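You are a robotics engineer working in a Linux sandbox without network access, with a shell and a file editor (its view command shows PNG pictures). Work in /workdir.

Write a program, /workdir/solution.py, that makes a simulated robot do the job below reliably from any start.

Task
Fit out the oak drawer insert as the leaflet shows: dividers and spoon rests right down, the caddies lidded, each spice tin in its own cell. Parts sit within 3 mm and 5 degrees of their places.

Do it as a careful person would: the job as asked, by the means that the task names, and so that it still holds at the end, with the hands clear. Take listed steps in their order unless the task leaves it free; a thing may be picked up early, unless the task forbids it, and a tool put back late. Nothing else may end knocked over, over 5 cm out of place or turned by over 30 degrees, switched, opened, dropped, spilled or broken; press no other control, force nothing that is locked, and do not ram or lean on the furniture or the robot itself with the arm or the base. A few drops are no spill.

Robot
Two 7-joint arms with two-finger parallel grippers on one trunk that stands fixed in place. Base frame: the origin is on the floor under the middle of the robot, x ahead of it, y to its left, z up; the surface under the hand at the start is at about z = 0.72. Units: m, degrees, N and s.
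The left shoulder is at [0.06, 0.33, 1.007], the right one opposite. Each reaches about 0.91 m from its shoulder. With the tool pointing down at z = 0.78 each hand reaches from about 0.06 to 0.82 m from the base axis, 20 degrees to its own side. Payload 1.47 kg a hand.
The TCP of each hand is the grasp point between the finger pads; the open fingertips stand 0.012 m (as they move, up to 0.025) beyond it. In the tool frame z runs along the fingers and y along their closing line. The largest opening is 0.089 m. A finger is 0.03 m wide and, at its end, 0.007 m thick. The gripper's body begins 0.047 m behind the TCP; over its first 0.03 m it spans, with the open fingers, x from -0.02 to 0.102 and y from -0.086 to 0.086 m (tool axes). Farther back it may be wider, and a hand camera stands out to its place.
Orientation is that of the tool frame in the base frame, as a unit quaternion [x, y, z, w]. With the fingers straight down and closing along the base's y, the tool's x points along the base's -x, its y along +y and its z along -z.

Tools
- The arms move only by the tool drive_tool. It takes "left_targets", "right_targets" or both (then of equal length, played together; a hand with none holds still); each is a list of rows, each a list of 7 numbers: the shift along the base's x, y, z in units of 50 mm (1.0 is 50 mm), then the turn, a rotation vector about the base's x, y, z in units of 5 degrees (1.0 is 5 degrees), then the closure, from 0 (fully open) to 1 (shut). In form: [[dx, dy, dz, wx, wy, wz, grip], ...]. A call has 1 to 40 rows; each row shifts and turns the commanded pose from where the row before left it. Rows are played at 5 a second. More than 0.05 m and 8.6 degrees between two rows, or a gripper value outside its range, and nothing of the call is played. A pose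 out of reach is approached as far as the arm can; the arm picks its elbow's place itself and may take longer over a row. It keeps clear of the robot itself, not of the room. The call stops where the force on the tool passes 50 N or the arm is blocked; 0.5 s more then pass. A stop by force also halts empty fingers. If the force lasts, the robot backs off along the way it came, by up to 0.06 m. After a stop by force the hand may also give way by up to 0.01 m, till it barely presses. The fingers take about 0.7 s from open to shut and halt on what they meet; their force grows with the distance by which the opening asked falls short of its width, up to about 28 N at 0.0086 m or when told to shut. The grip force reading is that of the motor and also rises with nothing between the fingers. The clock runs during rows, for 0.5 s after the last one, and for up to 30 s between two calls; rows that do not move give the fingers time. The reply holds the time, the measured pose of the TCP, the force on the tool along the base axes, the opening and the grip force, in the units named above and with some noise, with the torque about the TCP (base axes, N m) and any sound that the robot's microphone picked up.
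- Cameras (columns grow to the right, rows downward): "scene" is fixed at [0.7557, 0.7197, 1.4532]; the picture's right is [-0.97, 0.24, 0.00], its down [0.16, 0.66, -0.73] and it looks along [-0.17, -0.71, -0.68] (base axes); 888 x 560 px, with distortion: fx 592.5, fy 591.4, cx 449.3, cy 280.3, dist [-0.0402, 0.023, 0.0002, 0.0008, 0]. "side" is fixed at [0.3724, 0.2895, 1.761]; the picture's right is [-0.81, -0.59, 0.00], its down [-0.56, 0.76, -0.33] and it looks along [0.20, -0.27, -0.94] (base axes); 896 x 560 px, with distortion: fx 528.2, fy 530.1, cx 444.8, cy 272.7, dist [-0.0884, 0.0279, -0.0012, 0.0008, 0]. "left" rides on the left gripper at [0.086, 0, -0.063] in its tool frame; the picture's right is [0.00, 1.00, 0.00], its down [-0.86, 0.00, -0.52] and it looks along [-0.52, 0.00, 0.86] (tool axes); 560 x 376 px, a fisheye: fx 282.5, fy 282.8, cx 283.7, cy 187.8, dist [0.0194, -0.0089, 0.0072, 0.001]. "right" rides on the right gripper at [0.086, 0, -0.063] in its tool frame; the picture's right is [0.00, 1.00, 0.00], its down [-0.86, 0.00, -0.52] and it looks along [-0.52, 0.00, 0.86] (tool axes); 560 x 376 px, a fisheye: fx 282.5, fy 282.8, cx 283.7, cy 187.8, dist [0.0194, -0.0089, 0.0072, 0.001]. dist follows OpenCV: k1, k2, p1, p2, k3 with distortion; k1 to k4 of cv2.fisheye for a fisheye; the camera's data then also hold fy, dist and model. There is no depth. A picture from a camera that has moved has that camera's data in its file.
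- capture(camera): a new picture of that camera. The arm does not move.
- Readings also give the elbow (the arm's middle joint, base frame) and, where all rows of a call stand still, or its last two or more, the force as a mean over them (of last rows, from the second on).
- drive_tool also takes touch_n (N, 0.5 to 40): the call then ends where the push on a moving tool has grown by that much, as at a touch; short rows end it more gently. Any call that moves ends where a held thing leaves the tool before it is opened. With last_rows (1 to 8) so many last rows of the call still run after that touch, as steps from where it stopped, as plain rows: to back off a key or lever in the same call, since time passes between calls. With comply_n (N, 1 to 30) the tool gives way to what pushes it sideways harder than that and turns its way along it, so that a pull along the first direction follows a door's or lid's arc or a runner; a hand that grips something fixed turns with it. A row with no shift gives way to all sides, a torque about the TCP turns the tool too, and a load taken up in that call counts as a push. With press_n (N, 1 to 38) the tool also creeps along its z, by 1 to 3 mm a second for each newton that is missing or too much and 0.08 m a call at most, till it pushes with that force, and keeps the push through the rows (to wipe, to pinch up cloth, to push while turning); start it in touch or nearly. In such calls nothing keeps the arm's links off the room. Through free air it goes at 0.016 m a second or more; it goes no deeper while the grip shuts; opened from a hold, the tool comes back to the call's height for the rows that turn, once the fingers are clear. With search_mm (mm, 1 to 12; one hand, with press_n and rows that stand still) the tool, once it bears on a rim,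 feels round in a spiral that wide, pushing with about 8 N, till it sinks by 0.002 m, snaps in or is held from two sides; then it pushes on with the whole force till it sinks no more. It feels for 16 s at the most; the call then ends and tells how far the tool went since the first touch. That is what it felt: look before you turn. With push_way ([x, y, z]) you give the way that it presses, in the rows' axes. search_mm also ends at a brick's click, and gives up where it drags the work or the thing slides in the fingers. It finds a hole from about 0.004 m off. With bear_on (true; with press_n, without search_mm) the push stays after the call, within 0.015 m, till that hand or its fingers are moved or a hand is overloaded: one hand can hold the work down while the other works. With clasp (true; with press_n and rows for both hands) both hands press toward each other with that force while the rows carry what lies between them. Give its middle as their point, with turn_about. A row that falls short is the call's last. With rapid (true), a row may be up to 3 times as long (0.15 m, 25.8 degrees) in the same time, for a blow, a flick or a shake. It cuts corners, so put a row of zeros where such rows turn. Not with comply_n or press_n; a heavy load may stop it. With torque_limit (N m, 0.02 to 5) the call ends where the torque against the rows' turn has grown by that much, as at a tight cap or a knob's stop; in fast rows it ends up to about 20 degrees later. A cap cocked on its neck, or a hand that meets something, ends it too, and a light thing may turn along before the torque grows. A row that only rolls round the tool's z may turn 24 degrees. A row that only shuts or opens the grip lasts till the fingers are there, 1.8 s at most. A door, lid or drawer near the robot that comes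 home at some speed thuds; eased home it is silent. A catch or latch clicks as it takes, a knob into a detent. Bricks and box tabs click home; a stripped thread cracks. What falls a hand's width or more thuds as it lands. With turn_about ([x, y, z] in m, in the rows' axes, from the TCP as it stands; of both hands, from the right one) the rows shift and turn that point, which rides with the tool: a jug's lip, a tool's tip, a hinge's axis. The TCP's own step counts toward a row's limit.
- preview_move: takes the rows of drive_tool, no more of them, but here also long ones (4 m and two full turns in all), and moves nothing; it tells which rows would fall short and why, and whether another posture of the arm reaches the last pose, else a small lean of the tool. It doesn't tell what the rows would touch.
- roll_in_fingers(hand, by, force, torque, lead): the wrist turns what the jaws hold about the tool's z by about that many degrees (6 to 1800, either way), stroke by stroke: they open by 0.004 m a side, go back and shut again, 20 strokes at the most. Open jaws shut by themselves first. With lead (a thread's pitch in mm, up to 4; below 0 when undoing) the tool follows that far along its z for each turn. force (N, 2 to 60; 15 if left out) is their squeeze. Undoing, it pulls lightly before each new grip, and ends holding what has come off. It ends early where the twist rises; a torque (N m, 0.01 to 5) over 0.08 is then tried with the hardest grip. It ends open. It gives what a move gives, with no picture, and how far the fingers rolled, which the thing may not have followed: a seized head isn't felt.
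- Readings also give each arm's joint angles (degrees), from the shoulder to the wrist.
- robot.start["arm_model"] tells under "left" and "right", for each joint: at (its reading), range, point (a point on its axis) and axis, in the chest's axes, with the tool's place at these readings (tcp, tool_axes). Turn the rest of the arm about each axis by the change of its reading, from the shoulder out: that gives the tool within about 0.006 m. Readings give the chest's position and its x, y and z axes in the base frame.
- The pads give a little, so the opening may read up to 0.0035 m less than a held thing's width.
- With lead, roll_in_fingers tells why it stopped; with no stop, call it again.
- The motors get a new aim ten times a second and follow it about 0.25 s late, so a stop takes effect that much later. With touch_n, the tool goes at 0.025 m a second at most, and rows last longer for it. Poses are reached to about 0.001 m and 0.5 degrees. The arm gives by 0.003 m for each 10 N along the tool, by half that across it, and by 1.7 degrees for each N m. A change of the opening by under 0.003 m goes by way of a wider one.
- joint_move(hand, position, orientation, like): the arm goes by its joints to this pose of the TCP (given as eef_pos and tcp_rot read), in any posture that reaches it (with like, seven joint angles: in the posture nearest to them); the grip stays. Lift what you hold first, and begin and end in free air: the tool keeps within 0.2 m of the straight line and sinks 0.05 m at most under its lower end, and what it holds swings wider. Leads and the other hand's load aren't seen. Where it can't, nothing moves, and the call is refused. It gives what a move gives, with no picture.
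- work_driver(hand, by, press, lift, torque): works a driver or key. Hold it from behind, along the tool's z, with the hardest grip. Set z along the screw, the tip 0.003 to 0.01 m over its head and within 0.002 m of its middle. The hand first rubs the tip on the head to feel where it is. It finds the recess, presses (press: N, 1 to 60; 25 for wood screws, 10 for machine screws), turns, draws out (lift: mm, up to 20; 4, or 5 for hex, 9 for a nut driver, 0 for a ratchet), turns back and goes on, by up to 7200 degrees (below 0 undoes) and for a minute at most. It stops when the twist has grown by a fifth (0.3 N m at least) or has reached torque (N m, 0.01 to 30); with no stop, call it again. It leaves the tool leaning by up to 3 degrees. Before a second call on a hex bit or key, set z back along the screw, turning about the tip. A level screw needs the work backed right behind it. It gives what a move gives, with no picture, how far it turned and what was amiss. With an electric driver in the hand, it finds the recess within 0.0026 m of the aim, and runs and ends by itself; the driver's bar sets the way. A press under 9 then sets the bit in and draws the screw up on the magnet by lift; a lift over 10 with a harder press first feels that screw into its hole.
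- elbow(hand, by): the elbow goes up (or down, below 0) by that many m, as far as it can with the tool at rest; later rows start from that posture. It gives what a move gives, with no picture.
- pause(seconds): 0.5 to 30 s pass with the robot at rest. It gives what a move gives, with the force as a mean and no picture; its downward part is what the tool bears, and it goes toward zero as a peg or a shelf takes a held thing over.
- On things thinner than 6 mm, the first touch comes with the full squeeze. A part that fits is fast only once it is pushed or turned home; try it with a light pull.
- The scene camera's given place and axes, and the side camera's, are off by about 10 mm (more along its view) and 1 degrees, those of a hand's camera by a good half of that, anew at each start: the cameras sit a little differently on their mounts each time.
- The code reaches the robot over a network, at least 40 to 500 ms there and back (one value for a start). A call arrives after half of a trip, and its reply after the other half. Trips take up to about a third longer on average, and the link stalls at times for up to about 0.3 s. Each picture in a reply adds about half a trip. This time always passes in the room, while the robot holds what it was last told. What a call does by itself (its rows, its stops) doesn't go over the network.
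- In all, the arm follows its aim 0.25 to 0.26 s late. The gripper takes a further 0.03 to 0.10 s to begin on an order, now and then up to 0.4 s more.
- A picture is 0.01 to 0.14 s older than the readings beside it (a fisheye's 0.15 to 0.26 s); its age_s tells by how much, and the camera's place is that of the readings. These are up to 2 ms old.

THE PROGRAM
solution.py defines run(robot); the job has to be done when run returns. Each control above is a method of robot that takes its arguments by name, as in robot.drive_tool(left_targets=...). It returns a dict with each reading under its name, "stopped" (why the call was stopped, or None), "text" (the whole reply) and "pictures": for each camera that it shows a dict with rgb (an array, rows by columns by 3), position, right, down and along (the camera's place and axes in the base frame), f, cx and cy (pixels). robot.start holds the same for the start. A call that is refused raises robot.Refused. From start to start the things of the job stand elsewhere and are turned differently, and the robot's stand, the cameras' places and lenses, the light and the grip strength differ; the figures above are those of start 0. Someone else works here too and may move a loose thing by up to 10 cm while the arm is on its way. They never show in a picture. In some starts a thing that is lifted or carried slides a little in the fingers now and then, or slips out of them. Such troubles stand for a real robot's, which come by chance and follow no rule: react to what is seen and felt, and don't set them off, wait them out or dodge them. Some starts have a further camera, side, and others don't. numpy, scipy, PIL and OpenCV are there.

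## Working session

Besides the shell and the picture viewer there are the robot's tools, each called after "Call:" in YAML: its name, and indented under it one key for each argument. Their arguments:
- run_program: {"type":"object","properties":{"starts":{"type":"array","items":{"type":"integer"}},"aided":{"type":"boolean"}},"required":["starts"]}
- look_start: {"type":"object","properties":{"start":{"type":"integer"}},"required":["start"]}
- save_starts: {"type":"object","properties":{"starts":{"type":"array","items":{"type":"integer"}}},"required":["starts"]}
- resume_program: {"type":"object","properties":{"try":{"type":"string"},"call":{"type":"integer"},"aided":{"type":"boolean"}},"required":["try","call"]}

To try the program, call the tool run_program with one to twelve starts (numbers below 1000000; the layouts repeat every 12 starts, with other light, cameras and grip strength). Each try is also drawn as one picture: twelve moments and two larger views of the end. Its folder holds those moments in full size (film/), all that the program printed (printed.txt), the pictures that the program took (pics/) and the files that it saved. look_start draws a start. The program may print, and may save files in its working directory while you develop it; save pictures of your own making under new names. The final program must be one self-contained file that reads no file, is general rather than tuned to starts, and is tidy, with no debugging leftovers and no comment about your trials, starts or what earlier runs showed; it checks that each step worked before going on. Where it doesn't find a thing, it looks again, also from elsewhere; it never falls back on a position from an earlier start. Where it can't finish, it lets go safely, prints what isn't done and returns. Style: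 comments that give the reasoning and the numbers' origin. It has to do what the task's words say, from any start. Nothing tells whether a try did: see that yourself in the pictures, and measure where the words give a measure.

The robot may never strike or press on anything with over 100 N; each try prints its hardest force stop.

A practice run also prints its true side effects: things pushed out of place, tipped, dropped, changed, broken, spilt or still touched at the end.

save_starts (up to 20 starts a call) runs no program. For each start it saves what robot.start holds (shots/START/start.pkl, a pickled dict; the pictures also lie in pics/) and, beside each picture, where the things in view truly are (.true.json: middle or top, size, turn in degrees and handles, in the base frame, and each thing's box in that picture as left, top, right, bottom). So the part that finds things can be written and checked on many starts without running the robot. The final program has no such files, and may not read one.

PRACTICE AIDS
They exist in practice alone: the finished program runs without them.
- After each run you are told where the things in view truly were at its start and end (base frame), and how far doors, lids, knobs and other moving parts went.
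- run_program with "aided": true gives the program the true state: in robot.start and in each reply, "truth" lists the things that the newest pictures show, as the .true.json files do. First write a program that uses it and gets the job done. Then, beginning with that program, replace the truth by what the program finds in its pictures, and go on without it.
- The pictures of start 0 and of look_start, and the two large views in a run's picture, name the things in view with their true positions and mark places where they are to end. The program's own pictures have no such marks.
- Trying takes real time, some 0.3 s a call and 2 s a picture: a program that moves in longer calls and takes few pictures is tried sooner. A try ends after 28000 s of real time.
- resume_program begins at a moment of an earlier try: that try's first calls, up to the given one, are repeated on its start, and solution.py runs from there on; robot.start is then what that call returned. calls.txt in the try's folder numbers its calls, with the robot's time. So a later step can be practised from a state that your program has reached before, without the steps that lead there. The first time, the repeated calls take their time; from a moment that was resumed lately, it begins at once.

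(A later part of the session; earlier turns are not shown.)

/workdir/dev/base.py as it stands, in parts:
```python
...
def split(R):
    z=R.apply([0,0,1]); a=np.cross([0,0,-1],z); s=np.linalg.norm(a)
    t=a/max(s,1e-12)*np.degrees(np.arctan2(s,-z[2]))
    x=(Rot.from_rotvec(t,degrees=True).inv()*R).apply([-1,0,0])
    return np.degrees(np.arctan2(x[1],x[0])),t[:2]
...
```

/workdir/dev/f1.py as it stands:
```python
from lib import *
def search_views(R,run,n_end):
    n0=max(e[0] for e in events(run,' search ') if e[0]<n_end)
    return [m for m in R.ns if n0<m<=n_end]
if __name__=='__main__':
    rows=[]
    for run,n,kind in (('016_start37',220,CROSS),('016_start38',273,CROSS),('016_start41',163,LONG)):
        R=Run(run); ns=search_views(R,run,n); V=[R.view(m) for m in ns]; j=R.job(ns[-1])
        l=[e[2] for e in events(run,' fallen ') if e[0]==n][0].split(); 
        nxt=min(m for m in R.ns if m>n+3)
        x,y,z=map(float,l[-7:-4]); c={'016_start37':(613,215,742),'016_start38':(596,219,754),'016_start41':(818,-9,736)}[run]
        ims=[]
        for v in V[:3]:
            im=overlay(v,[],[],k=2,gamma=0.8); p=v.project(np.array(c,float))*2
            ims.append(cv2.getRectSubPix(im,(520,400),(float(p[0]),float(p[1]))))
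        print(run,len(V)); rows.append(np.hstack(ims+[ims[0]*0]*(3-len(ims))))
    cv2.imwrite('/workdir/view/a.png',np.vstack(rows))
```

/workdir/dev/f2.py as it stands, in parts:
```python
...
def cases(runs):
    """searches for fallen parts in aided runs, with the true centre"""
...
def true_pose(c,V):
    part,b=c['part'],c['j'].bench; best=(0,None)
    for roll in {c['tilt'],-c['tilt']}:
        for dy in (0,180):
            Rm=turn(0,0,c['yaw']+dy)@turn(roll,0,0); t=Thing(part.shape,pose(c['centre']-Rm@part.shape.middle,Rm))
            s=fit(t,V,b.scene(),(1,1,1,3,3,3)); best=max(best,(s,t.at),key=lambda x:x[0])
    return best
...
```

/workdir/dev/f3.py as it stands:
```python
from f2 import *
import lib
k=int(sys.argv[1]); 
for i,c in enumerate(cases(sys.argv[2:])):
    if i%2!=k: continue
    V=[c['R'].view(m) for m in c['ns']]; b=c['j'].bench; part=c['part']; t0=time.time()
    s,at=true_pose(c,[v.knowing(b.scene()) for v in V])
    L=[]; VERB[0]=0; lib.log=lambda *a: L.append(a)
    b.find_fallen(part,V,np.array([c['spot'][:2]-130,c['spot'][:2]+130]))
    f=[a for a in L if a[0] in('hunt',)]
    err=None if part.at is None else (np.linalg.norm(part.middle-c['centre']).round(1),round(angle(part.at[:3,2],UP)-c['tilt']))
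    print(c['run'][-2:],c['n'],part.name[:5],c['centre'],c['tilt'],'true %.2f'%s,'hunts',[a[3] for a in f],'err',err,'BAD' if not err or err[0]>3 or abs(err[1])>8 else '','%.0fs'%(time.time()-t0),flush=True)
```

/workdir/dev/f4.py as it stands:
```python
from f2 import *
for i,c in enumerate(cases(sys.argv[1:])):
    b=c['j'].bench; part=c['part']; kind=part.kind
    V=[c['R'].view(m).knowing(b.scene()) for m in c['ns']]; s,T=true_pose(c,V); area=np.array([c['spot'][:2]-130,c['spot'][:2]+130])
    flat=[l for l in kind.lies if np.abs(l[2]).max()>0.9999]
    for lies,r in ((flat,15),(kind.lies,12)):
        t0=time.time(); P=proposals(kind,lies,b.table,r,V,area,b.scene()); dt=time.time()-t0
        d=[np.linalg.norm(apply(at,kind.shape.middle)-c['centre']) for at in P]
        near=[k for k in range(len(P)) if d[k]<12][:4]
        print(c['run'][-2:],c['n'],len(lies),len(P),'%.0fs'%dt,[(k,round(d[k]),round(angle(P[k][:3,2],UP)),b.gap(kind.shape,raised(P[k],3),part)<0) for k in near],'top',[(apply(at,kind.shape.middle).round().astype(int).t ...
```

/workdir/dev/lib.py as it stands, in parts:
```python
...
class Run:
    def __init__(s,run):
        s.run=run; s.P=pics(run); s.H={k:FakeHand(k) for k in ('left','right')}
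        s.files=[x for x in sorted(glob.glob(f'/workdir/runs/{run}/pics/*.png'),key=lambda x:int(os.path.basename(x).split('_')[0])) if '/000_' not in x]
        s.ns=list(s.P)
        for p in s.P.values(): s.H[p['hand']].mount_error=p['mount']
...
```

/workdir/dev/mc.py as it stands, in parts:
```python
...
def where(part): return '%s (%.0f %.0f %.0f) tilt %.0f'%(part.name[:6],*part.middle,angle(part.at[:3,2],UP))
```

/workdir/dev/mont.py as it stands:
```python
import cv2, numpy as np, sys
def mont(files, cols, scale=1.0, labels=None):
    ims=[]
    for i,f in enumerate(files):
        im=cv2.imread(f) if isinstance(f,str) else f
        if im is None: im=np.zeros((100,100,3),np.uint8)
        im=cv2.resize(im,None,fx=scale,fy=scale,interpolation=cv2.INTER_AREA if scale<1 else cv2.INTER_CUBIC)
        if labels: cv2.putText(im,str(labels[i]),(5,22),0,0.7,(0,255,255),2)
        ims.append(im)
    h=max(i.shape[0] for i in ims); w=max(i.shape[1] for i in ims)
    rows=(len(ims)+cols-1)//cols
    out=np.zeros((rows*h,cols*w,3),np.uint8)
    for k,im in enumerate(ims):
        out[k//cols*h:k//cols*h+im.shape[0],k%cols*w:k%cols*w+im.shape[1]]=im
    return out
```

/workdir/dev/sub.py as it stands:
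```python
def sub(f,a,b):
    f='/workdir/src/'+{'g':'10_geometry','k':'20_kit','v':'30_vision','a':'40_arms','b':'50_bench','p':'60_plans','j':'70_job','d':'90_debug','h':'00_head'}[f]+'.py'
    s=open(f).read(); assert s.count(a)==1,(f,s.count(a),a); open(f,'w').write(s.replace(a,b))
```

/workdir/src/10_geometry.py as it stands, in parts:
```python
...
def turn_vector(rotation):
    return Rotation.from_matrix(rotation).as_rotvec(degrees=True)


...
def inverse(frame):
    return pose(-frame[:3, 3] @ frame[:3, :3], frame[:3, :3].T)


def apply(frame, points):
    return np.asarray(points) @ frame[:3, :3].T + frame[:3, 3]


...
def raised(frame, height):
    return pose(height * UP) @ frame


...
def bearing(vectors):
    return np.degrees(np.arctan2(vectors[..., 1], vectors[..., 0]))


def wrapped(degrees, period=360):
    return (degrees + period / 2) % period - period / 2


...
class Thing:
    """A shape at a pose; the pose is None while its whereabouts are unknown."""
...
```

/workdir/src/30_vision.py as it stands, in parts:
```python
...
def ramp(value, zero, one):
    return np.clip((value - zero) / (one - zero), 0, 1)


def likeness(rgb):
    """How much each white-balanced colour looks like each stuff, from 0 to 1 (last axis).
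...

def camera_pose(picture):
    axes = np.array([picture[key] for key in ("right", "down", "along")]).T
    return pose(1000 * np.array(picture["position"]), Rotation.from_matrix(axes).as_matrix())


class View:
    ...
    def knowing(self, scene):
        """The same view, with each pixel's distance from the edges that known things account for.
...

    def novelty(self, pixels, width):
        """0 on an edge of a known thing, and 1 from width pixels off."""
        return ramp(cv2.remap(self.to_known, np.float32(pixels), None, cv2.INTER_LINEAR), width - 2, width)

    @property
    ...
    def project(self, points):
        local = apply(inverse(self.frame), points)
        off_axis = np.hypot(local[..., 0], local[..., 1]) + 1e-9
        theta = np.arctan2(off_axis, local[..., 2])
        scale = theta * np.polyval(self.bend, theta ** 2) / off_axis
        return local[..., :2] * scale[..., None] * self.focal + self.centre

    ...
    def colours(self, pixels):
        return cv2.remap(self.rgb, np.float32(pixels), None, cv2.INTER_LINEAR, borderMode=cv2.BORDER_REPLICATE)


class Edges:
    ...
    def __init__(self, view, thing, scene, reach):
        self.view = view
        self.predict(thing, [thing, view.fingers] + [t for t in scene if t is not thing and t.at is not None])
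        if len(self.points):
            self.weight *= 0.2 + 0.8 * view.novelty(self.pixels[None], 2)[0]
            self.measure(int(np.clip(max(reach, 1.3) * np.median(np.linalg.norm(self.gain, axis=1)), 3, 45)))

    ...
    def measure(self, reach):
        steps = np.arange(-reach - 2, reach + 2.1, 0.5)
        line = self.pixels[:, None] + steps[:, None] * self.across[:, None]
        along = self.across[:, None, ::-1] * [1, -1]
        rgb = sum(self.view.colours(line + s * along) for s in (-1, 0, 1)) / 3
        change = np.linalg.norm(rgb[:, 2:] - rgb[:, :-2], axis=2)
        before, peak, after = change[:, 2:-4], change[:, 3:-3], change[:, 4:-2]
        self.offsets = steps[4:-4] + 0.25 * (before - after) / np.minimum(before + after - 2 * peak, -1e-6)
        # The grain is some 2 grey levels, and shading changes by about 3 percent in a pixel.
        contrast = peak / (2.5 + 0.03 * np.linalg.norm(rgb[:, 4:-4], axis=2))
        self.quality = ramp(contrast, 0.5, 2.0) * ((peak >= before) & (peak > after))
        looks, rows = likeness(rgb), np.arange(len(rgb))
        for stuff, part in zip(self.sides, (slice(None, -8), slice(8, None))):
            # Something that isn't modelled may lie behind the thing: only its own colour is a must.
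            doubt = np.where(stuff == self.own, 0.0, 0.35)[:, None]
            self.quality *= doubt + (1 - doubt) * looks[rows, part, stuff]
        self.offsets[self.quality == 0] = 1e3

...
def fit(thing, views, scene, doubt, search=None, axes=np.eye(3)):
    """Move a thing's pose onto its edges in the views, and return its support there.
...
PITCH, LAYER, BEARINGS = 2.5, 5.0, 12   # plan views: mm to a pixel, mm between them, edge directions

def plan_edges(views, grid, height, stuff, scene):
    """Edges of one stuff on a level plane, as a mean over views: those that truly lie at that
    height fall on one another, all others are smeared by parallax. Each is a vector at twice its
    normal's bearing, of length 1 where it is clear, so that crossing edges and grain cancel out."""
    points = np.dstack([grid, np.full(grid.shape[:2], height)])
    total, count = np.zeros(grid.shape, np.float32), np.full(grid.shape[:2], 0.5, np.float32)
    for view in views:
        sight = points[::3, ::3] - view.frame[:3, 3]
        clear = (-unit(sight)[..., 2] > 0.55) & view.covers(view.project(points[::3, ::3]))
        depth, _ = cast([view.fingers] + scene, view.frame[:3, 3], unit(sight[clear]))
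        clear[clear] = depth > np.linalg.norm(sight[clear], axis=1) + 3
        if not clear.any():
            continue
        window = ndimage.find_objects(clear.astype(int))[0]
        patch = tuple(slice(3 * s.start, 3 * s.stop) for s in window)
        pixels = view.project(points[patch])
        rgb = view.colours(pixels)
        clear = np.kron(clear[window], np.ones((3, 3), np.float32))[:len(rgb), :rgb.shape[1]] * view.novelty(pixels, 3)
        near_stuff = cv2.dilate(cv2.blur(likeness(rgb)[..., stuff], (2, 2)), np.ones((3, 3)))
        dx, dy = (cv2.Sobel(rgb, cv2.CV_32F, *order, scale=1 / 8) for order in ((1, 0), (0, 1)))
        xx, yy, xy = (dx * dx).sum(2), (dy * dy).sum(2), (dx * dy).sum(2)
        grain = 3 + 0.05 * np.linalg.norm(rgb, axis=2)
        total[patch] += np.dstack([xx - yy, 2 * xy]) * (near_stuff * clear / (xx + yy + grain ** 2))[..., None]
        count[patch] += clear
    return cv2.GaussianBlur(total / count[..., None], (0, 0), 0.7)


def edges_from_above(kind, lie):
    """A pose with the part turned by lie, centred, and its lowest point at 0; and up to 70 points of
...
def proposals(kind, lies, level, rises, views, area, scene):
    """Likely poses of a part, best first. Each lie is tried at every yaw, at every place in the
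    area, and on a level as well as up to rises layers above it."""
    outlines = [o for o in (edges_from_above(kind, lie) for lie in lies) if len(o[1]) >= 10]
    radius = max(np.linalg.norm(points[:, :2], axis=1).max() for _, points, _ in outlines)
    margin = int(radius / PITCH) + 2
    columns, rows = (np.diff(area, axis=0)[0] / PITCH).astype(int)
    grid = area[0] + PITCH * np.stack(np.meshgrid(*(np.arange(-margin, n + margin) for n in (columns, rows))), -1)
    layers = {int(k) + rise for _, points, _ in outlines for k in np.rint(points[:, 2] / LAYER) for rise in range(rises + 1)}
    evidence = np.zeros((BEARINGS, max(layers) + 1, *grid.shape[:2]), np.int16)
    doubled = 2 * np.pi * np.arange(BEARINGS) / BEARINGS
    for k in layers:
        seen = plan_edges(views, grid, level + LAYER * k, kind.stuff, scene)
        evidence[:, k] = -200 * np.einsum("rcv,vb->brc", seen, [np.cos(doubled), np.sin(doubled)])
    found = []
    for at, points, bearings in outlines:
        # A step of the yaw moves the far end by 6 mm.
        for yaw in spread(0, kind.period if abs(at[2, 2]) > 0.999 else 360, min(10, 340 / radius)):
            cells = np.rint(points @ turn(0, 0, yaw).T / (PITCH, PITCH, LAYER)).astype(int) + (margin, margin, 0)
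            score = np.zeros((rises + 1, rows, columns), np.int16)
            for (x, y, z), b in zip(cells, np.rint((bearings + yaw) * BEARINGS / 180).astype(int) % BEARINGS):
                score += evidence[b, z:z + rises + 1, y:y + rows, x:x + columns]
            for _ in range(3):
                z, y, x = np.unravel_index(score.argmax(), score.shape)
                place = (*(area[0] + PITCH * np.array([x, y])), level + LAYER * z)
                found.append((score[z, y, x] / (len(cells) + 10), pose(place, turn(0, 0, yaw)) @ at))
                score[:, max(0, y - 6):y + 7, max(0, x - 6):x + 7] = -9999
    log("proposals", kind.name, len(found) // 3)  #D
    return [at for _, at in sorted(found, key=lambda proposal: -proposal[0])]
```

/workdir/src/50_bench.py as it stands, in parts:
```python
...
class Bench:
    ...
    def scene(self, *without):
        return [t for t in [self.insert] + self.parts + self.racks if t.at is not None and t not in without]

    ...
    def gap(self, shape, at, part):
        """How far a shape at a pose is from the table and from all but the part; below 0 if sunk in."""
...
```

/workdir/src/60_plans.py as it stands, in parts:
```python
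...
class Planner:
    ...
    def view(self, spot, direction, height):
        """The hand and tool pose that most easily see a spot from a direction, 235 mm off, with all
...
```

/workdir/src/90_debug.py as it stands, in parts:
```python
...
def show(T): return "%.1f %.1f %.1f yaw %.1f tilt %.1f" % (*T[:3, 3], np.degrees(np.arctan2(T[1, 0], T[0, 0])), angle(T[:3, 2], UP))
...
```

View /workdir/view/a.png

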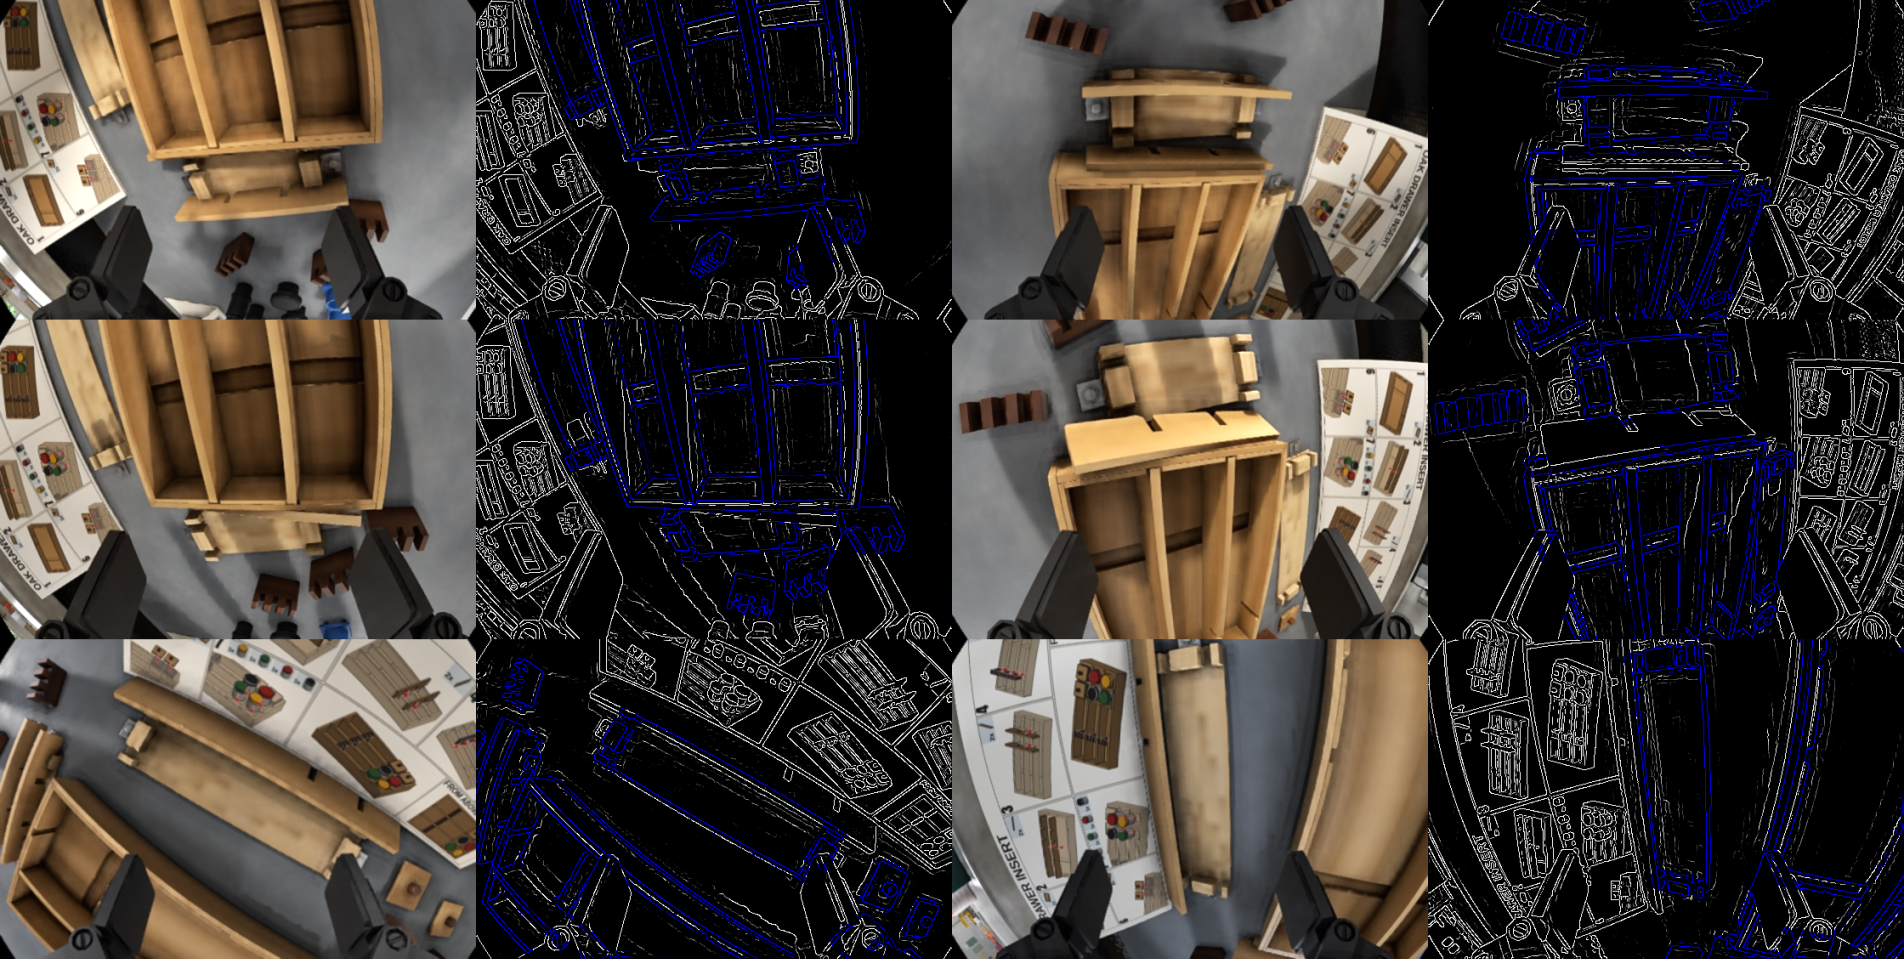

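```bash
cd /workdir/dev; cp -r ../src ../src_016b; python3 - <<'EOF'
from sub import sub
sub('v','''    def novelty(self, pixels, width):
        """0 on an edge of a known thing, and 1 from width pixels off."""
        return ramp(cv2.remap(self.to_known, np.float32(pixels), None, cv2.INTER_LINEAR), width - 2, width)
''','''    def novelty(self, pixels):
        """0 on an edge of a known thing, and 1 from two pixels off."""
        return ramp(cv2.remap(self.to_known, np.float32(pixels), None, cv2.INTER_LINEAR), 0, 2)

    def outlines(self, stuff):
        """For each pixel, how clearly an unexplained edge of some stuff passes within a pixel of it.
        Only the crest of a sharp step counts, which leaves out shading and soft shadows."""
        xx, yy, xy = gradient_products(self.rgb)
        steepness, normal = np.sqrt(xx + yy), 0.5 * np.arctan2(2 * xy, xx - yy)
        pixels = np.dstack(np.meshgrid(*map(np.arange, normal.shape[::-1])))
        beside = [cv2.remap(steepness, np.float32(pixels + s * np.dstack([np.cos(normal), np.sin(normal)])), None, cv2.INTER_LINEAR)
                  for s in (-1, 1, -2.5, 2.5)]
        crest = (steepness - np.minimum(*beside[2:])) * (steepness >= np.maximum(*beside[:2])) * ramp(self.to_known, 0.5, 2.5)
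        near_stuff = cv2.dilate(cv2.blur(likeness(self.rgb)[..., stuff], (3, 3)), np.ones((7, 7)))
        return cv2.dilate(np.float32(ramp(crest / grain(self.rgb), 0.3, 1.2) * near_stuff), np.ones((3, 3)))
''')
sub('v','''def camera_pose(picture):''','''def grain(rgb):
    """The change from pixel to pixel that is no edge: some 2 grey levels of noise, and 3 percent of shading."""
    return 2.5 + 0.03 * np.linalg.norm(rgb, axis=-1)


def gradient_products(rgb):
    """The products of a picture's slopes along its columns and rows, summed over the colours."""
    dx, dy = (cv2.Sobel(rgb, cv2.CV_32F, *order, scale=1 / 8) for order in ((1, 0), (0, 1)))
    return (dx * dx).sum(2), (dy * dy).sum(2), (dx * dy).sum(2)


def camera_pose(picture):''')
sub('v','view.novelty(self.pixels[None], 2)[0]','view.novelty(self.pixels[None])[0]')
sub('v','''        # The grain is some 2 grey levels, and shading changes by about 3 percent in a pixel.
        contrast = peak / (2.5 + 0.03 * np.linalg.norm(rgb[:, 4:-4], axis=2))
        self.quality = ramp(contrast, 0.5, 2.0) * ((peak >= before) & (peak > after))
''','''        self.quality = ramp(peak / grain(rgb[:, 4:-4]), 0.5, 2.0) * ((peak >= before) & (peak > after))
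''')
sub('v','def plan_edges(views, grid, height, stuff, scene):','def plan_edges(views, outlines, grid, height, scene):')
sub('v','    for view in views:\n        sight =','    for view, outline in zip(views, outlines):\n        sight =')
sub('v','''        pixels = view.project(points[patch])
        rgb = view.colours(pixels)
        clear = np.kron(clear[window], np.ones((3, 3), np.float32))[:len(rgb), :rgb.shape[1]] * view.novelty(pixels, 3)
        near_stuff = cv2.dilate(cv2.blur(likeness(rgb)[..., stuff], (2, 2)), np.ones((3, 3)))
        dx, dy = (cv2.Sobel(rgb, cv2.CV_32F, *order, scale=1 / 8) for order in ((1, 0), (0, 1)))
        xx, yy, xy = (dx * dx).sum(2), (dy * dy).sum(2), (dx * dy).sum(2)
        grain = 3 + 0.05 * np.linalg.norm(rgb, axis=2)
        total[patch] += np.dstack([xx - yy, 2 * xy]) * (near_stuff * clear / (xx + yy + grain ** 2))[..., None]
        count[patch] += clear
''','''        pixels = np.float32(view.project(points[patch]))
        clear = np.kron(clear[window], np.ones((3, 3), np.float32))[:len(pixels), :pixels.shape[1]]
        xx, yy, xy = gradient_products(view.colours(pixels))
        strength = clear * cv2.remap(outline, pixels, None, cv2.INTER_LINEAR)
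        total[patch] += np.dstack([xx - yy, 2 * xy]) * (strength / (xx + yy + 1))[..., None]
        count[patch] += clear * view.novelty(pixels)
''')
sub('v','''    outlines = [o for o in (edges_from_above(kind, lie) for lie in lies) if len(o[1]) >= 10]
    radius = max(np.linalg.norm(points[:, :2], axis=1).max() for _, points, _ in outlines)''','''    models = [model for model in (edges_from_above(kind, lie) for lie in lies) if len(model[1]) >= 10]
    radius = max(np.linalg.norm(points[:, :2], axis=1).max() for _, points, _ in models)''')
sub('v','for _, points, _ in outlines for k','for _, points, _ in models for k')
sub('v','    for at, points, bearings in outlines:','    for at, points, bearings in models:')
sub('v','''    doubled = 2 * np.pi * np.arange(BEARINGS) / BEARINGS
''','''    doubled, outlines = 2 * np.pi * np.arange(BEARINGS) / BEARINGS, [view.outlines(kind.stuff) for view in views]
''')
sub('v','plan_edges(views, grid, level + LAYER * k, kind.stuff, scene)','plan_edges(views, outlines, grid, level + LAYER * k, scene)')
EOF
R=$(cd ../runs; ls -d 016*); python3 f4.py $R
```

```text
35 237 3 663 2s [(1, 9, 0, False), (5, 5, 0, False), (12, 7, 0, False), (14, 2, 180, False)] top [([578, 203, 797], 0), ([598, 203, 797], 0)]
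35 237 47 15321 10s [(1, 9, 0, False), (11, 5, 0, False), (17, 11, 23, False), (25, 7, 9, False)] top [([578, 203, 797], 0), ([598, 203, 797], 0)]
35 522 3 195 1s [(0, 5, 0, False), (1, 5, 0, False), (2, 4, 180, False), (3, 4, 180, False)] top [([747, -398, 738], 0), ([747, -398, 738], 0)]
35 522 26 3234 2s [(0, 5, 0, False), (1, 5, 0, False), (2, 10, 23, False), (3, 4, 157, False)] top [([747, -398, 738], 0), ([747, -398, 738], 0)]
35 681 3 141 1s [(2, 3, 0, False), (3, 3, 0, False), (4, 4, 90, False), (8, 5, 90, False)] top [([445, -226, 796], 180), ([445, -226, 796], 180)]
35 681 9 915 2s [(2, 3, 0, False), (3, 3, 0, False), (74, 11, 23, False), (77, 11, 23, False)] top [([445, -226, 796], 180), ([445, -226, 796], 180)]
36 230 3 663 2s [(0, 3, 0, False), (3, 1, 180, False), (7, 8, 0, False), (22, 4, 0, False)] top [([595, 188, 797], 0), ([625, 186, 797], 0)]
36 230 47 15321 10s [(0, 3, 0, False), (4, 1, 180, False), (9, 8, 0, False), (12, 11, 23, False)] top [([595, 188, 797], 0), ([625, 186, 797], 0)]
36 521 3 195 1s [(0, 1, 0, False), (1, 4, 0, False), (2, 1, 0, False), (5, 2, 180, False)] top [([723, -234, 733], 0), ([726, -236, 733], 0)]
36 521 26 3234 3s [(0, 1, 0, False), (1, 4, 0, False), (2, 1, 0, False), (3, 8, 23, False)] top [([723, -234, 733], 0), ([726, -236, 733], 0)]
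37 204 3 663 2s [(3, 11, 0, False), (21, 10, 0, False), (44, 9, 180, False), (99, 11, 180, True)] top [([675, 96, 762], 0), ([680, 96, 757], 0)]
37 204 47 15321 10s [(9, 6, 157, True), (20, 11, 0, False), (139, 10, 0, False), (164, 8, 157, True)] top [([595, 218, 742], 157), ([612, 244, 742], 157)]
37 220 3 663 2s [(2, 9, 0, False), (24, 10, 180, False), (26, 9, 0, False), (42, 3, 180, False)] top [([676, 88, 762], 0), ([596, 222, 742], 0)]
37 220 47 15321 9s [(0, 9, 0, False), (114, 8, 157, True), (134, 9, 0, False), (150, 8, 180, False)] top [([618, 222, 742], 0), ([596, 222, 742], 0)]
38 241 3 663 2s [(3, 12, 0, True), (4, 7, 0, True), (42, 11, 180, True), (157, 10, 180, True)] top [([592, 202, 757], 0), ([597, 205, 757], 0)]
38 241 47 15321 9s [(6, 10, 23, True), (7, 7, 0, True), (9, 10, 0, True), (11, 7, 23, False)] top [([597, 202, 757], 0), ([594, 202, 757], 0)]
38 256 3 663 2s [(16, 7, 0, True), (29, 11, 0, True), (48, 11, 180, True), (120, 11, 180, True)] top [([594, 205, 757], 0), ([597, 208, 762], 0)]
38 256 47 15321 10s [(2, 7, 24, False), (4, 9, 23, True), (19, 7, 24, False), (26, 11, 157, False)] top [([594, 205, 762], 0), ([597, 208, 762], 0)]
39 204 3 663 2s [(0, 2, 90, False), (1, 2, 90, False), (3, 2, 90, False), (5, 2, 90, False)] top [([608, 112, 779], 90), ([608, 112, 779], 90)]
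39 204 47 15321 9s [(0, 2, 90, False), (1, 3, 112, False), (2, 2, 90, False), (4, 2, 90, False)] top [([608, 112, 779], 90), ([608, 115, 777], 112)]
39 397 4 360 1s [(0, 2, 90, False), (2, 1, 90, False), (9, 2, 90, False), (16, 1, 90, False)] top [([579, 164, 785], 90), ([579, 148, 770], 0)]
39 397 50 6174 4s [(0, 2, 90, False), (1, 1, 90, False), (7, 2, 90, False), (11, 5, 90, False)] top [([579, 164, 785], 90), ([582, 164, 785], 90)]
39 617 3 195 1s [(0, 1, 0, False), (1, 1, 0, False), (2, 1, 0, False), (10, 3, 180, False)] top [([764, -232, 733], 0), ([764, -232, 733], 0)]
39 617 26 3234 3s [(0, 1, 0, False), (1, 1, 0, False), (5, 1, 0, False), (15, 9, 23, False)] top [([764, -232, 733], 0), ([764, -232, 733], 0)]
40 152 4 2448 3s [(0, 4, 90, False), (1, 4, 90, False), (3, 4, 90, False), (4, 4, 90, False)] top [([793, -16, 739], 90), ([793, -14, 739], 90)]
40 152 92 56580 33s [(0, 4, 90, False), (1, 7, 90, False), (2, 9, 68, False), (4, 6, 112, False)] top [([793, -16, 739], 90), ([793, -21, 739], 90)]
40 300 3 663 2s [(0, 4, 0, False), (5, 4, 0, False), (7, 2, 180, False), (9, 4, 0, False)] top [([614, 266, 762], 0), ([632, 266, 762], 0)]
40 300 47 15321 10s [(0, 4, 0, False), (3, 9, 23, False), (5, 10, 23, False), (7, 10, 23, False)] top [([614, 266, 762], 0), ([632, 266, 762], 0)]
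41 149 4 2448 3s [(120, 9, 90, False), (214, 10, 180, False), (494, 10, 0, False), (604, 9, 0, False)] top [([788, 24, 742], 180), ([788, 7, 742], 180)]
41 149 92 56580 38s [(2, 8, 112, False), (7, 7, 112, False), (19, 6, 112, False), (41, 7, 112, False)] top [([788, 24, 757], 157), ([816, 7, 732], 112)]
41 169 4 2448 4s [(100, 6, 90, False), (167, 8, 90, False), (224, 8, 90, False), (348, 9, 90, False)] top [([793, -21, 742], 180), ([790, 19, 742], 180)]
41 169 92 56580 36s [(0, 11, 112, False), (5, 6, 68, False), (6, 7, 112, False), (8, 5, 112, False)] top [([816, 2, 732], 112), ([816, 46, 732], 112)]
42 239 3 663 2s [(0, 4, 0, False), (3, 9, 0, False), (5, 10, 0, False), (6, 4, 180, False)] top [([616, 277, 757], 0), ([593, 277, 757], 0)]
42 239 47 15321 11s [(2, 4, 0, False), (7, 9, 0, False), (9, 8, 23, False), (23, 7, 9, False)] top [([593, 250, 738], 45), ([570, 250, 738], 45)]
42 498 3 195 2s [(0, 1, 0, False), (1, 1, 0, False), (2, 11, 180, False), (5, 1, 0, False)] top [([690, -102, 803], 0), ([690, -102, 803], 0)]
42 498 26 3234 4s [(2, 8, 23, False), (3, 11, 180, False), (4, 8, 23, False), (8, 9, 23, False)] top [([685, -102, 785], 45), ([582, 3, 774], 90)]
```

```bash
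cd /workdir/dev; python3 - <<'EOF'
from sub import sub
sub('g','''        self.normals = np.stack([first, second], 1)[keep]
''','''        self.normals = np.stack([first, second], 1)[keep]
        # A board's long edges would fit any long thing: its ends and notches must count for as much.
        self.weights = np.where(np.abs(self.tangents[:, 0]) > 0.99, min(1, 2 * self.size[1:].max() / self.size[0]), 1)
''')
sub('v','''        self.weight = np.where(self.sides[0] != self.sides[1], 1.0, 0.4) * np.minimum(scale / 1.2, 1) ** 2
''','''        self.weight = (shape.weights[shown][keep] * np.where(self.sides[0] != self.sides[1], 1.0, 0.4)
                       * np.minimum(scale / 1.2, 1) ** 2)
''')
sub('v','''    some = np.random.default_rng(0).permutation(np.flatnonzero(shown))[:70]
''','''    lots = np.random.default_rng(0).exponential(size=len(shown)) / shape.weights      # a draw by weight
    some = np.flatnonzero(shown)[np.argsort(lots[shown])[:70]]
''')
EOF
R=$(cd ../runs; ls -d 013* 014* 016*); (python3 f3.py 0 $R > /tmp/f0.txt & python3 f3.py 1 $R > /tmp/f1.txt; wait); sort /tmp/f0.txt /tmp/f1.txt
```

```text
Traceback (most recent call last):
  File "/workdir/dev/f3.py", line 6, in <module>
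    V=[c['R'].view(m) for m in c['ns']]; b=c['j'].bench; part=c['part']; t0=time.time()
       ~~~~~~~~~~~^^^
  File "/workdir/dev/lib.py", line 97, in view
    v=View(loadpic(s.files[s.ns.index(n)]),h); v.tool=p['at']; return v
                   ~~~~~~~^^^^^^^^^^^^^^^
IndexError: list index out of range
Traceback (most recent call last):
  File "/workdir/dev/f3.py", line 6, in <module>
    V=[c['R'].view(m) for m in c['ns']]; b=c['j'].bench; part=c['part']; t0=time.time()
       ~~~~~~~~~~~^^^
  File "/workdir/dev/lib.py", line 97, in view
    v=View(loadpic(s.files[s.ns.index(n)]),h); v.tool=p['at']; return v
                   ~~~~~~~^^^^^^^^^^^^^^^
IndexError: list index out of range
```

```bash
cd /workdir/runs; for r in 012* 013* 014* 016*; do echo $r $(ls $r/pics/*.png | wc -l) $(grep -c truth $r/log.txt) $(grep -c ' search ' $r/log.txt) $(grep DROP $r/log.txt | cut -c15- | tr '\n' ';'); done; df -h /workdir | tail -1
```

```text
012_start0 0 51 0
012_start8 0 66 4
013_start11 0 60 3
013_start12 0 54 15
013_start13 0 57 2
013_start14 0 52 2
014_start15 0 32 2 u44 DROPS {8, 2, 5};u66 DROP spoon rest 0.0;
014_start16 0 65 6 u44 DROPS {2, 5, 7, 9, 13};u48 DROP cross divider 0.51;u59 DROP spoon rest 0.25;u73 DROP caddy 0.39;u83 DROP lid 0.46;u95 DROP thyme tin 0.02;
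014_start17 0 55 7 u43 DROPS {9, 12, 6, 7};u50 DROP spoon rest 0.13;u59 DROP caddy 0.01;u68 DROP lid 0.35;u79 DROP paprika tin 0.63;
014_start18 0 56 4 u46 DROPS {1, 3, 12, 6};u46 DROP long divider 0.34;u96 DROP cross divider 0.26;u108 DROP spoon rest 0.19;u128 DROP paprika tin 0.25;
014_start19 0 59 6 u43 DROPS {1, 2, 5, 8, 9};u43 DROP long divider 0.39;u97 DROP cross divider 0.16;u109 DROP spoon rest 0.51;u126 DROP caddy 0.35;u140 DROP lid 0.72;
014_start20 0 64 6 u41 DROPS {0, 2, 8, 9, 13};u42 DROP long divider 0.54;u57 DROP cross divider 0.63;u78 DROP caddy 0.95;u91 DROP lid 0.53;u105 DROP thyme tin 0.98;
014_start21 0 23 7 u42 DROPS {0, 8, 9};u42 DROP long divider 0.03;u79 DROP caddy 0.0;
014_start22 0 30 2 u43 DROPS {2, 4, 8, 9, 14};u47 DROP cross divider 0.12;u55 DROP spoon rest 0.44;
016_start35 138 55 3 u68 DROPS {9, 2};u77 DROP cross divider 0.25;u104 DROP lid 0.05;
016_start36 133 55 2 u66 DROPS {9, 2};u75 DROP cross divider 0.3;u102 DROP lid 0.3;
016_start37 163 21 23 u72 DROPS {9, 3, 6};u79 DROP cross divider 0.04;
016_start38 135 25 15 u71 DROPS {2, 10};u80 DROP cross divider 0.23;
016_start39 140 58 3 u68 DROPS {10, 3, 6};u75 DROP cross divider 0.28;u97 DROP spoon rest 0.6;u129 DROP lid 0.12;
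016_start40 135 58 2 u66 DROPS {0, 2};u67 DROP long divider 0.05;u91 DROP cross divider 0.06;
016_start41 71 25 11 u66 DROPS {0, 9, 2, 4};u67 DROP long divider 0.04;
016_start42 133 54 2 u68 DROPS {2, 10};u76 DROP cross divider 0.04;u103 DROP lid 0.84;
/dev/vda        252G  2.5G   79G   4% /ls: cannot access '012_start0/pics/*.png': No such file or directory
ls: cannot access '012_start8/pics/*.png': No such file or directory
ls: cannot access '013_start11/pics/*.png': No such file or directory
ls: cannot access '013_start12/pics/*.png': No such file or directory
ls: cannot access '013_start13/pics/*.png': No such file or directory
ls: cannot access '013_start14/pics/*.png': No such file or directory
ls: cannot access '014_start15/pics/*.png': No such file or directory
ls: cannot access '014_start16/pics/*.png': No such file or directory
ls: cannot access '014_start17/pics/*.png': No such file or directory
ls: cannot access '014_start18/pics/*.png': No such file or directory
ls: cannot access '014_start19/pics/*.png': No such file or directory
ls: cannot access '014_start20/pics/*.png': No such file or directory
ls: cannot access '014_start21/pics/*.png': No such file or directory
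ls: cannot access '014_start22/pics/*.png': No such file or directory
```

```bash
cd /workdir; cat > keeppics <<'EOF'
#!/bin/bash
# keep the pictures of tries, which are pruned from runs/ later
for r in /workdir/runs/$1*; do mkdir -p /workdir/dev/keep/$(basename $r); cp -rl $r/pics /workdir/dev/keep/$(basename $r)/ 2>/dev/null || cp -r $r/pics /workdir/dev/keep/$(basename $r)/; done
EOF
chmod +x keeppics; ./keeppics 015; ./keeppics 016; du -sh dev/keep; ls dev/keep/015_start23/pics | wc -l; ls runs/007_start0/pics | wc -l
cd dev; sed -i "s#glob.glob(f'/workdir/runs/{run}/pics/\*.png')#glob.glob(f'/workdir/dev/keep/{run}/pics/*.png')#" lib.py; grep -n keep/ lib.py | cut -c1-120
R=$(cd ../runs; ls -d 016*); (python3 f3.py 0 $R > /tmp/f0.txt & python3 f3.py 1 $R > /tmp/f1.txt; wait); sort /tmp/f0.txt /tmp/f1.txt
```

```text
687M	dev/keep
280
0
92:        s.files=[x for x in sorted(glob.glob(f'/workdir/dev/keep/{run}/pics/*.png'),key=lambda x:int(os.path.basename
35 237 cross [606. 204. 798.] 0 true 0.74 hunts [0.74] err (1.1, 0)  8s
35 522 lid [ 747. -398.  733.] 0 true 0.73 hunts [0.73] err (0.7, 0)  5s
35 681 curry [ 447. -228.  751.] 0 true 0.75 hunts [0.75] err (0.5, 0)  6s
36 230 cross [598. 188. 798.] 0 true 0.84 hunts [0.84] err (0.4, 0)  9s
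36 521 lid [ 723. -233.  733.] 0 true 0.66 hunts [0.66] err (1.1, 0)  4s
37 204 cross [613. 215. 742.] 0 true 0.75 hunts [0.75] err (0.4, 0)  6s
37 220 cross [613. 215. 742.] 0 true 0.69 hunts [0.69] err (0.5, 0)  6s
38 241 cross [596. 219. 754.] 33 true 0.75 hunts [0.39, 0.38] err None BAD 23s
38 256 cross [596. 219. 754.] 33 true 0.73 hunts [0.22, 0.37] err None BAD 22s
39 204 cross [609. 114. 780.] 90 true 0.84 hunts [0.84] err (1.4, 0)  8s
39 397 spoon [581. 164. 786.] 90 true 0.59 hunts [0.59, 0.59] err (1.1, 0)  17s
39 617 lid [ 765. -232.  733.] 0 true 0.73 hunts [0.72] err (1.4, 0)  3s
40 152 long  [793. -15. 743.] 90 true 0.62 hunts [0.62] err (0.5, 0)  7s
40 300 cross [611. 268. 761.] 0 true 0.84 hunts [0.84] err (0.4, 0)  6s
41 149 long  [818.  -9. 736.] 124 true 0.80 hunts [0.23, 0.22] err None BAD 43s
41 169 long  [818.  -9. 736.] 124 true 0.84 hunts [0.41, 0.44] err (46.4, 56) BAD 42s
42 239 cross [615. 277. 761.] 0 true 0.88 hunts [0.88] err (0.5, 0)  6s
42 498 lid [ 691. -102.  803.] 0 true 0.75 hunts [0.75] err (0.3, 0)  5sls: cannot access 'runs/007_start0/pics': No such file or directory
```

```bash
cd /workdir/dev; cat > f7.py <<'EOF'
from f2 import *
want=[int(a) for a in sys.argv[2].split(',')]
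for c in cases(sys.argv[1].split(',')):
    if c['n'] not in want: continue
    b=c['j'].bench; part=c['part']; kind=part.kind
    V=[c['R'].view(m).knowing(b.scene()) for m in c['ns']]; s,T=true_pose(c,V); area=np.array([c['spot'][:2]-130,c['spot'][:2]+130])
    print(c['run'],c['n'],'true',round(s,2),show(T),'gap',b.gap(kind.shape,T,part))
    P=proposals(kind,kind.lies,b.table,12,V,area,b.scene())
    def err(at):
        best=min(((inverse(T@S)@at) for S in kind.symmetries),key=lambda e:np.linalg.norm(turn_vector(e[:3,:3])))
        return np.r_[apply(best,kind.shape.middle)-kind.shape.middle,turn_vector(best[:3,:3])].round().astype(int)
    n=0
    for k,at in enumerate(P[:600]):
        e=err(at)
        if k<5 or (np.abs(e[1:3]).max()<10 and abs(e[0])<40 and np.abs(e[3:]).max()<25):
            t=Thing(kind.shape,at); s1=fit(t,V,b.scene(),(5,5,5,10,10,10)); e1=err(t.at)
            s2=fit(t,V,b.scene(),(5,5,5,10,10,10),(11,11,0,0,0,200/kind.shape.size.max()))
            print(k,e,'gap',round(b.gap(kind.shape,raised(at,3),part),1),'%.2f'%s1,e1,'%.2f'%s2,err(t.at),round(b.gap(kind.shape,t.at,part),1)); n+=1
            if n>16: break
EOF
(python3 f7.py 016_start38 241,256 > /tmp/f0.txt & python3 f7.py 016_start41 149,169 > /tmp/f1.txt; wait); cat /tmp/f0.txt /tmp/f1.txt
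```

```text
016_start38 241 true 0.75 595.58 230.99 736.02 yaw 170.32 tilt 33.0 gap 0
0 [ 0  8  8 32  8  1] gap -1.0 0.28 [-1  4  5 16  4  1] 0.48 [0 1 2 4 2 0] 0
1 [ 29   0 -11 -10  -1  13] gap -1.0 0.06 [ 30   0 -11  -9   0  14] 0.06 [ 31   1 -11  -8   0  14] -1.0
2 [-3 12 11 32  9 -3] gap -1.0 0.27 [ 0  9 10 24  8 -2] 0.26 [ 0  7 10 17  7 -2] -1.0
3 [ -4   0 -10 -10  -7   2] gap -1.0 0.42 [ 0  0 -7 -5 -4  0] 0.51 [ 0  0 -4 -3 -2  0] -1.0
4 [-17   1   0 -11   5   6] gap 0 0.17 [-16   1   0 -11   6   5] 0.19 [-16   1   0  -9   6   4] -1.0
6 [-35   1  -3 -10   4   4] gap 0.2 0.14 [-35   0  -3 -13   4   4] 0.13 [-35  -1  -3 -15   5   4] -1.0
7 [ -3  -2  -8 -10  -6   5] gap -1.0 0.34 [-1  0 -4 -8 -3  2] 0.52 [ 0  0 -3 -4 -1  0] 0
11 [-34  -2  -8 -10  -6   5] gap -1.0 0.17 [-31   0  -4 -11  -5   4] 0.19 [-30   1  -3 -11  -4   3] -1.0
13 [ 14   2  -8 -10  -7   2] gap 0 0.15 [ 14   2  -5 -10  -6   2] 0.17 [ 16   2  -4 -11  -4   2] -1.0
14 [-25   0  -7 -10  -7   2] gap -1.0 0.17 [-25   1  -5 -11  -6   3] 0.21 [-23   1  -3 -11  -4   3] 0
17 [-33   2  -3 -10   2   1] gap 0.8 0.20 [-32   4   0 -11   0   0] 0.19 [-32   4   0 -11   0   0] 0.7
18 [ -7   3   0 -10   2   1] gap 3.0 0.28 [ -9   4   0 -11   0   0] 0.76 [0 0 0 0 0 0] 0.0
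20 [ 32   1  -5 -10  -6   5] gap -1.0 0.14 [ 35   2  -2 -10  -4   3] 0.15 [ 39   2  -2 -10  -3   2] -1.0
23 [ 0  5  1 -9  1 -2] gap 3.0 0.36 [ -1   4  -1 -11   1  -1] 0.38 [  0   3  -1 -11   0   0] 0.3
27 [-34  -3   0 -11   5   6] gap 0.7 0.11 [-35  -4  -1 -11   4   7] 0.11 [-36  -5  -2 -10   4   7] 0
31 [-18   3  -1  -9   1  -2] gap 3.0 0.24 [-15   3  -1 -11   1  -1] 0.26 [-14   4   0 -11   0   0] 0.7
35 [-18   5  -2 -10   4   4] gap 0 0.18 [-18   5  -2  -9   4   1] 0.19 [-18   5  -1  -9   2   1] 1.1
016_start38 256 true 0.73 595.46 231.09 735.95 yaw -9.77 tilt 33.2 gap 0
0 [-22   1  -7 -10  -7   2] gap -1.0 0.18 [-23   1  -5 -11  -5   2] 0.18 [-23   1  -6 -11  -5   2] -1.0
1 [ -1   1  -4 -10  -7   2] gap -1.0 0.40 [ 0  0 -5 -5 -3  0] 0.60 [ 0  0 -1 -2 -1  0] 0
2 [ 20  -2 -11 -11  -1  13] gap -1.0 0.09 [ 20  -2  -9 -10  -2  14] 0.09 [19 -2 -7 -9 -1 14] -1.0
3 [-1 10 10 32  7  1] gap -1.0 0.32 [ 0 13 11 37  6 -1] 0.33 [ 2 12 11 34  5 -1] -1.0
4 [-14 -11 -10 -11  -1  13] gap -1.0 0.14 [-12 -10 -10  -8   3  13] 0.14 [-11 -10 -11  -7   3  13] -1.0
5 [ 29   3  -1 -10  -7   2] gap 0 0.15 [ 29   4   0 -11  -6   3] 0.15 [ 29   4  -1 -11  -6   3] -1.0
10 [ -2   4   1 -10   2   1] gap 3.0 0.37 [  0   3  -1 -12   0   0] 0.37 [  1   3  -1 -12   0   0] 0
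12 [ 22   1  -7 -10  -9  -1] gap 0 0.13 [ 19   1  -8  -9 -10  -1] 0.12 [ 18   0  -8  -9 -10  -1] 0
14 [ -2   4   1 -10   1  -2] gap 2.8 0.34 [  0   3  -1 -10   1  -1] 0.37 [  1   3  -1 -12   0   0] 0
15 [-30   3  -2 -11   4   3] gap 1.0 0.13 [-29   1  -2 -11   3   5] 0.13 [-29   0  -3 -13   4   6] 0
16 [-32   2  -3 -10  -6   5] gap 0 0.13 [-31   2  -1 -11  -3   4] 0.14 [-29   2  -1 -11  -3   3] 0
26 [-33   5   2 -10   1  -2] gap 2.7 0.17 [-35   5   1  -8  -1   0] 0.17 [-36   4   1  -9  -1   0] 1.5
27 [-12   4  -1 -10  -6   5] gap 0 0.20 [-12   4   0 -10  -5   5] 0.34 [-4  1  3 -3 -4  2] 0
28 [ 23   5   4 -10   1  -2] gap 2.9 0.19 [23  5  3 -5  3 -3] 0.19 [24  5  3 -3  3 -3] -1.0
31 [-20   3  -1 -10   2   1] gap 2.6 0.22 [-22   3   0 -11   0   0] 0.22 [-23   3   0 -11   0   0] 0.1
35 [-14   2   0 -11   5   6] gap 0 0.19 [-13   0  -1 -13   7   6] 0.18 [-12   0  -1 -14   8   6] -1.0
39 [ 23   4  -2 -10  -6   5] gap -1.0 0.15 [ 23   4  -2 -10  -5   3] 0.15 [ 23   3  -2 -10  -5   2] -1.0
016_start41 149 true 0.8 799.03 -8.88 748.82 yaw -89.52 tilt 124.5 gap 0.09506529106477046
0 [ -3   5 -25   0  51 173] gap -1.0 0.21 [ -1   3 -27   0  56 171] 0.22 [  1   4 -28   0  58 170] -1.0
1 [ 27   5 -26 -33   1   1] gap -1.0 0.22 [ 25   2 -28 -35   2   0] 0.21 [ 23   1 -28 -31   3   0] -1.0
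2 [  9   5 -25 -33   1   1] gap -1.0 0.22 [  7   3 -28 -36   2   0] 0.22 [  8   3 -29 -37   2   0] -1.0
3 [ -8   5 -25 -33   0  -1] gap 0 0.20 [ -7   3 -27 -36   0   0] 0.29 [  5  -2 -21 -38   0   0] -1.0
4 [-21   5 -25   0  51 173] gap -1.0 0.20 [-21   3 -27   0  52 172] 0.20 [-22   2 -27   0  52 172] -1.0
524 [ 7  0 -1 12  1  0] gap 6.0 0.40 [ 5  2 -2 10  0  0] 0.56 [ 0  3 -1 10  0  0] 2.2
016_start41 169 true 0.84 798.95 -9.03 748.63 yaw -89.54 tilt 124.4 gap 0
0 [ -8   5 -17 -33   1   1] gap 0 0.21 [ -9   7 -16 -37   0   0] 0.25 [-11   8 -17 -40   0   0] -1.0
1 [ 12   5 -17 -33   1   1] gap -1.0 0.23 [ 13   7 -16 -35   1   0] 0.29 [ 15   8 -17 -41   0   0] -1.0
2 [ 32 -11   6   0  51 172] gap 3.0 0.09 [ 31  -6  10   0  52 172] 0.41 [  39   -4    8    0  -46 -174] -1.0
3 [ 10   5 -17   0  51 172] gap 0 0.19 [  11    6  -15    0  -51 -173] 0.20 [  11    6  -15    0  -51 -172] -1.0
4 [ 49   1 -20   0  51 172] gap 0 0.19 [  51    6  -15    0  -52 -172] 0.20 [  51    6  -15    0  -53 -172] -1.0
76 [10  3  3 12  1  0] gap 0.7 0.35 [9 4 3 7 1 0] 0.85 [0 0 0 0 0 0] 0
229 [  0   1  -5 -11   1   0] gap 2.6 0.84 [0 0 0 0 0 0] 0.84 [0 0 0 0 0 0] 0
258 [  0  -1  -3 -11  -1  -1] gap 3.0 0.84 [0 0 0 0 0 0] 0.84 [0 0 0 0 0 0] 0
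352 [10  3  3 12 -1 -1] gap 0.7 0.47 [8 2 2 2 0 0] 0.85 [0 0 0 0 0 0] 0
```

```bash
cd /workdir/dev; cat > f8.py <<'EOF'
from f2 import *
want=[int(a) for a in sys.argv[2].split(',')]; ims=[]
for c in cases(sys.argv[1].split(',')):
    if c['n'] not in want: continue
    b=c['j'].bench; part=c['part']; kind=part.kind
    V=[c['R'].view(m).knowing(b.scene()) for m in c['ns']]; s,T=true_pose(c,V); area=np.array([c['spot'][:2]-130,c['spot'][:2]+130])
    grid=c['spot'][:2]-330+PITCH*np.stack(np.meshgrid(np.arange(264),np.arange(264)),-1); O=[v.outlines(kind.stuff) for v in V]
    E=np.array([plan_edges(V,O,grid,b.table+LAYER*k,b.scene()) for k in range(30)])
    def sc(at,det=False):
        a,p,be=edges_from_above(kind,at[:3,:3]); p=p+(at[:3,3]-a[:3,3]); 
        i=np.rint((p-(*grid[0,0],b.table))/(PITCH,PITCH,LAYER)).astype(int); e=E[i[:,2].clip(0,29),i[:,1],i[:,0]]
        v=-(e[:,0]*np.cos(np.radians(2*be))+e[:,1]*np.sin(np.radians(2*be)))
        lo=np.abs(wrapped(be-bearing(at[:3,0]),180))<20
        return '%.3f long %d %.2f short %d %.2f'%(v.sum()/(len(v)+10),lo.sum(),v[lo].mean(),(~lo).sum(),v[~lo].mean()),p
    P=proposals(kind,[l for l in kind.lies if abs(l[2,0])<0.01],b.table,12,V,area,b.scene())
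    print(c['n'],'true',sc(T)[0],[sc(at)[0] for at in P[:3]])
    row=[]
    for k in (1,3,5,7):
        im=cv2.cvtColor(cv2.resize(np.uint8(np.clip(np.linalg.norm(E[k],axis=2)*400,0,255)),None,fx=3,fy=3),8)
        for at,col in ((T,(0,255,0)),(P[0],(0,0,255))):
            for p in sc(at)[1]:
                if abs((p[2]-b.table)/5-k)<=1: cv2.circle(im,tuple(np.rint(((p[:2]-grid[0,0])/PITCH+.5)*3).astype(int)),1,col,-1)
        row.append(im[100:700,250:600])
    ims.append(np.hstack(row))
cv2.imwrite('/workdir/view/a.png',np.vstack(ims))
EOF
python3 f8.py 016_start41 149,169
```

```text
149 true 0.226 long 42 0.50 short 28 -0.11 ['0.328 long 68 0.39 short 2 0.00', '0.337 long 68 0.40 short 2 0.03', '0.342 long 68 0.40 short 2 -0.00']
169 true 0.266 long 42 0.49 short 28 0.03 ['0.250 long 68 0.30 short 2 -0.13', '0.248 long 68 0.29 short 2 0.00', '0.241 long 68 0.29 short 2 -0.05']
```

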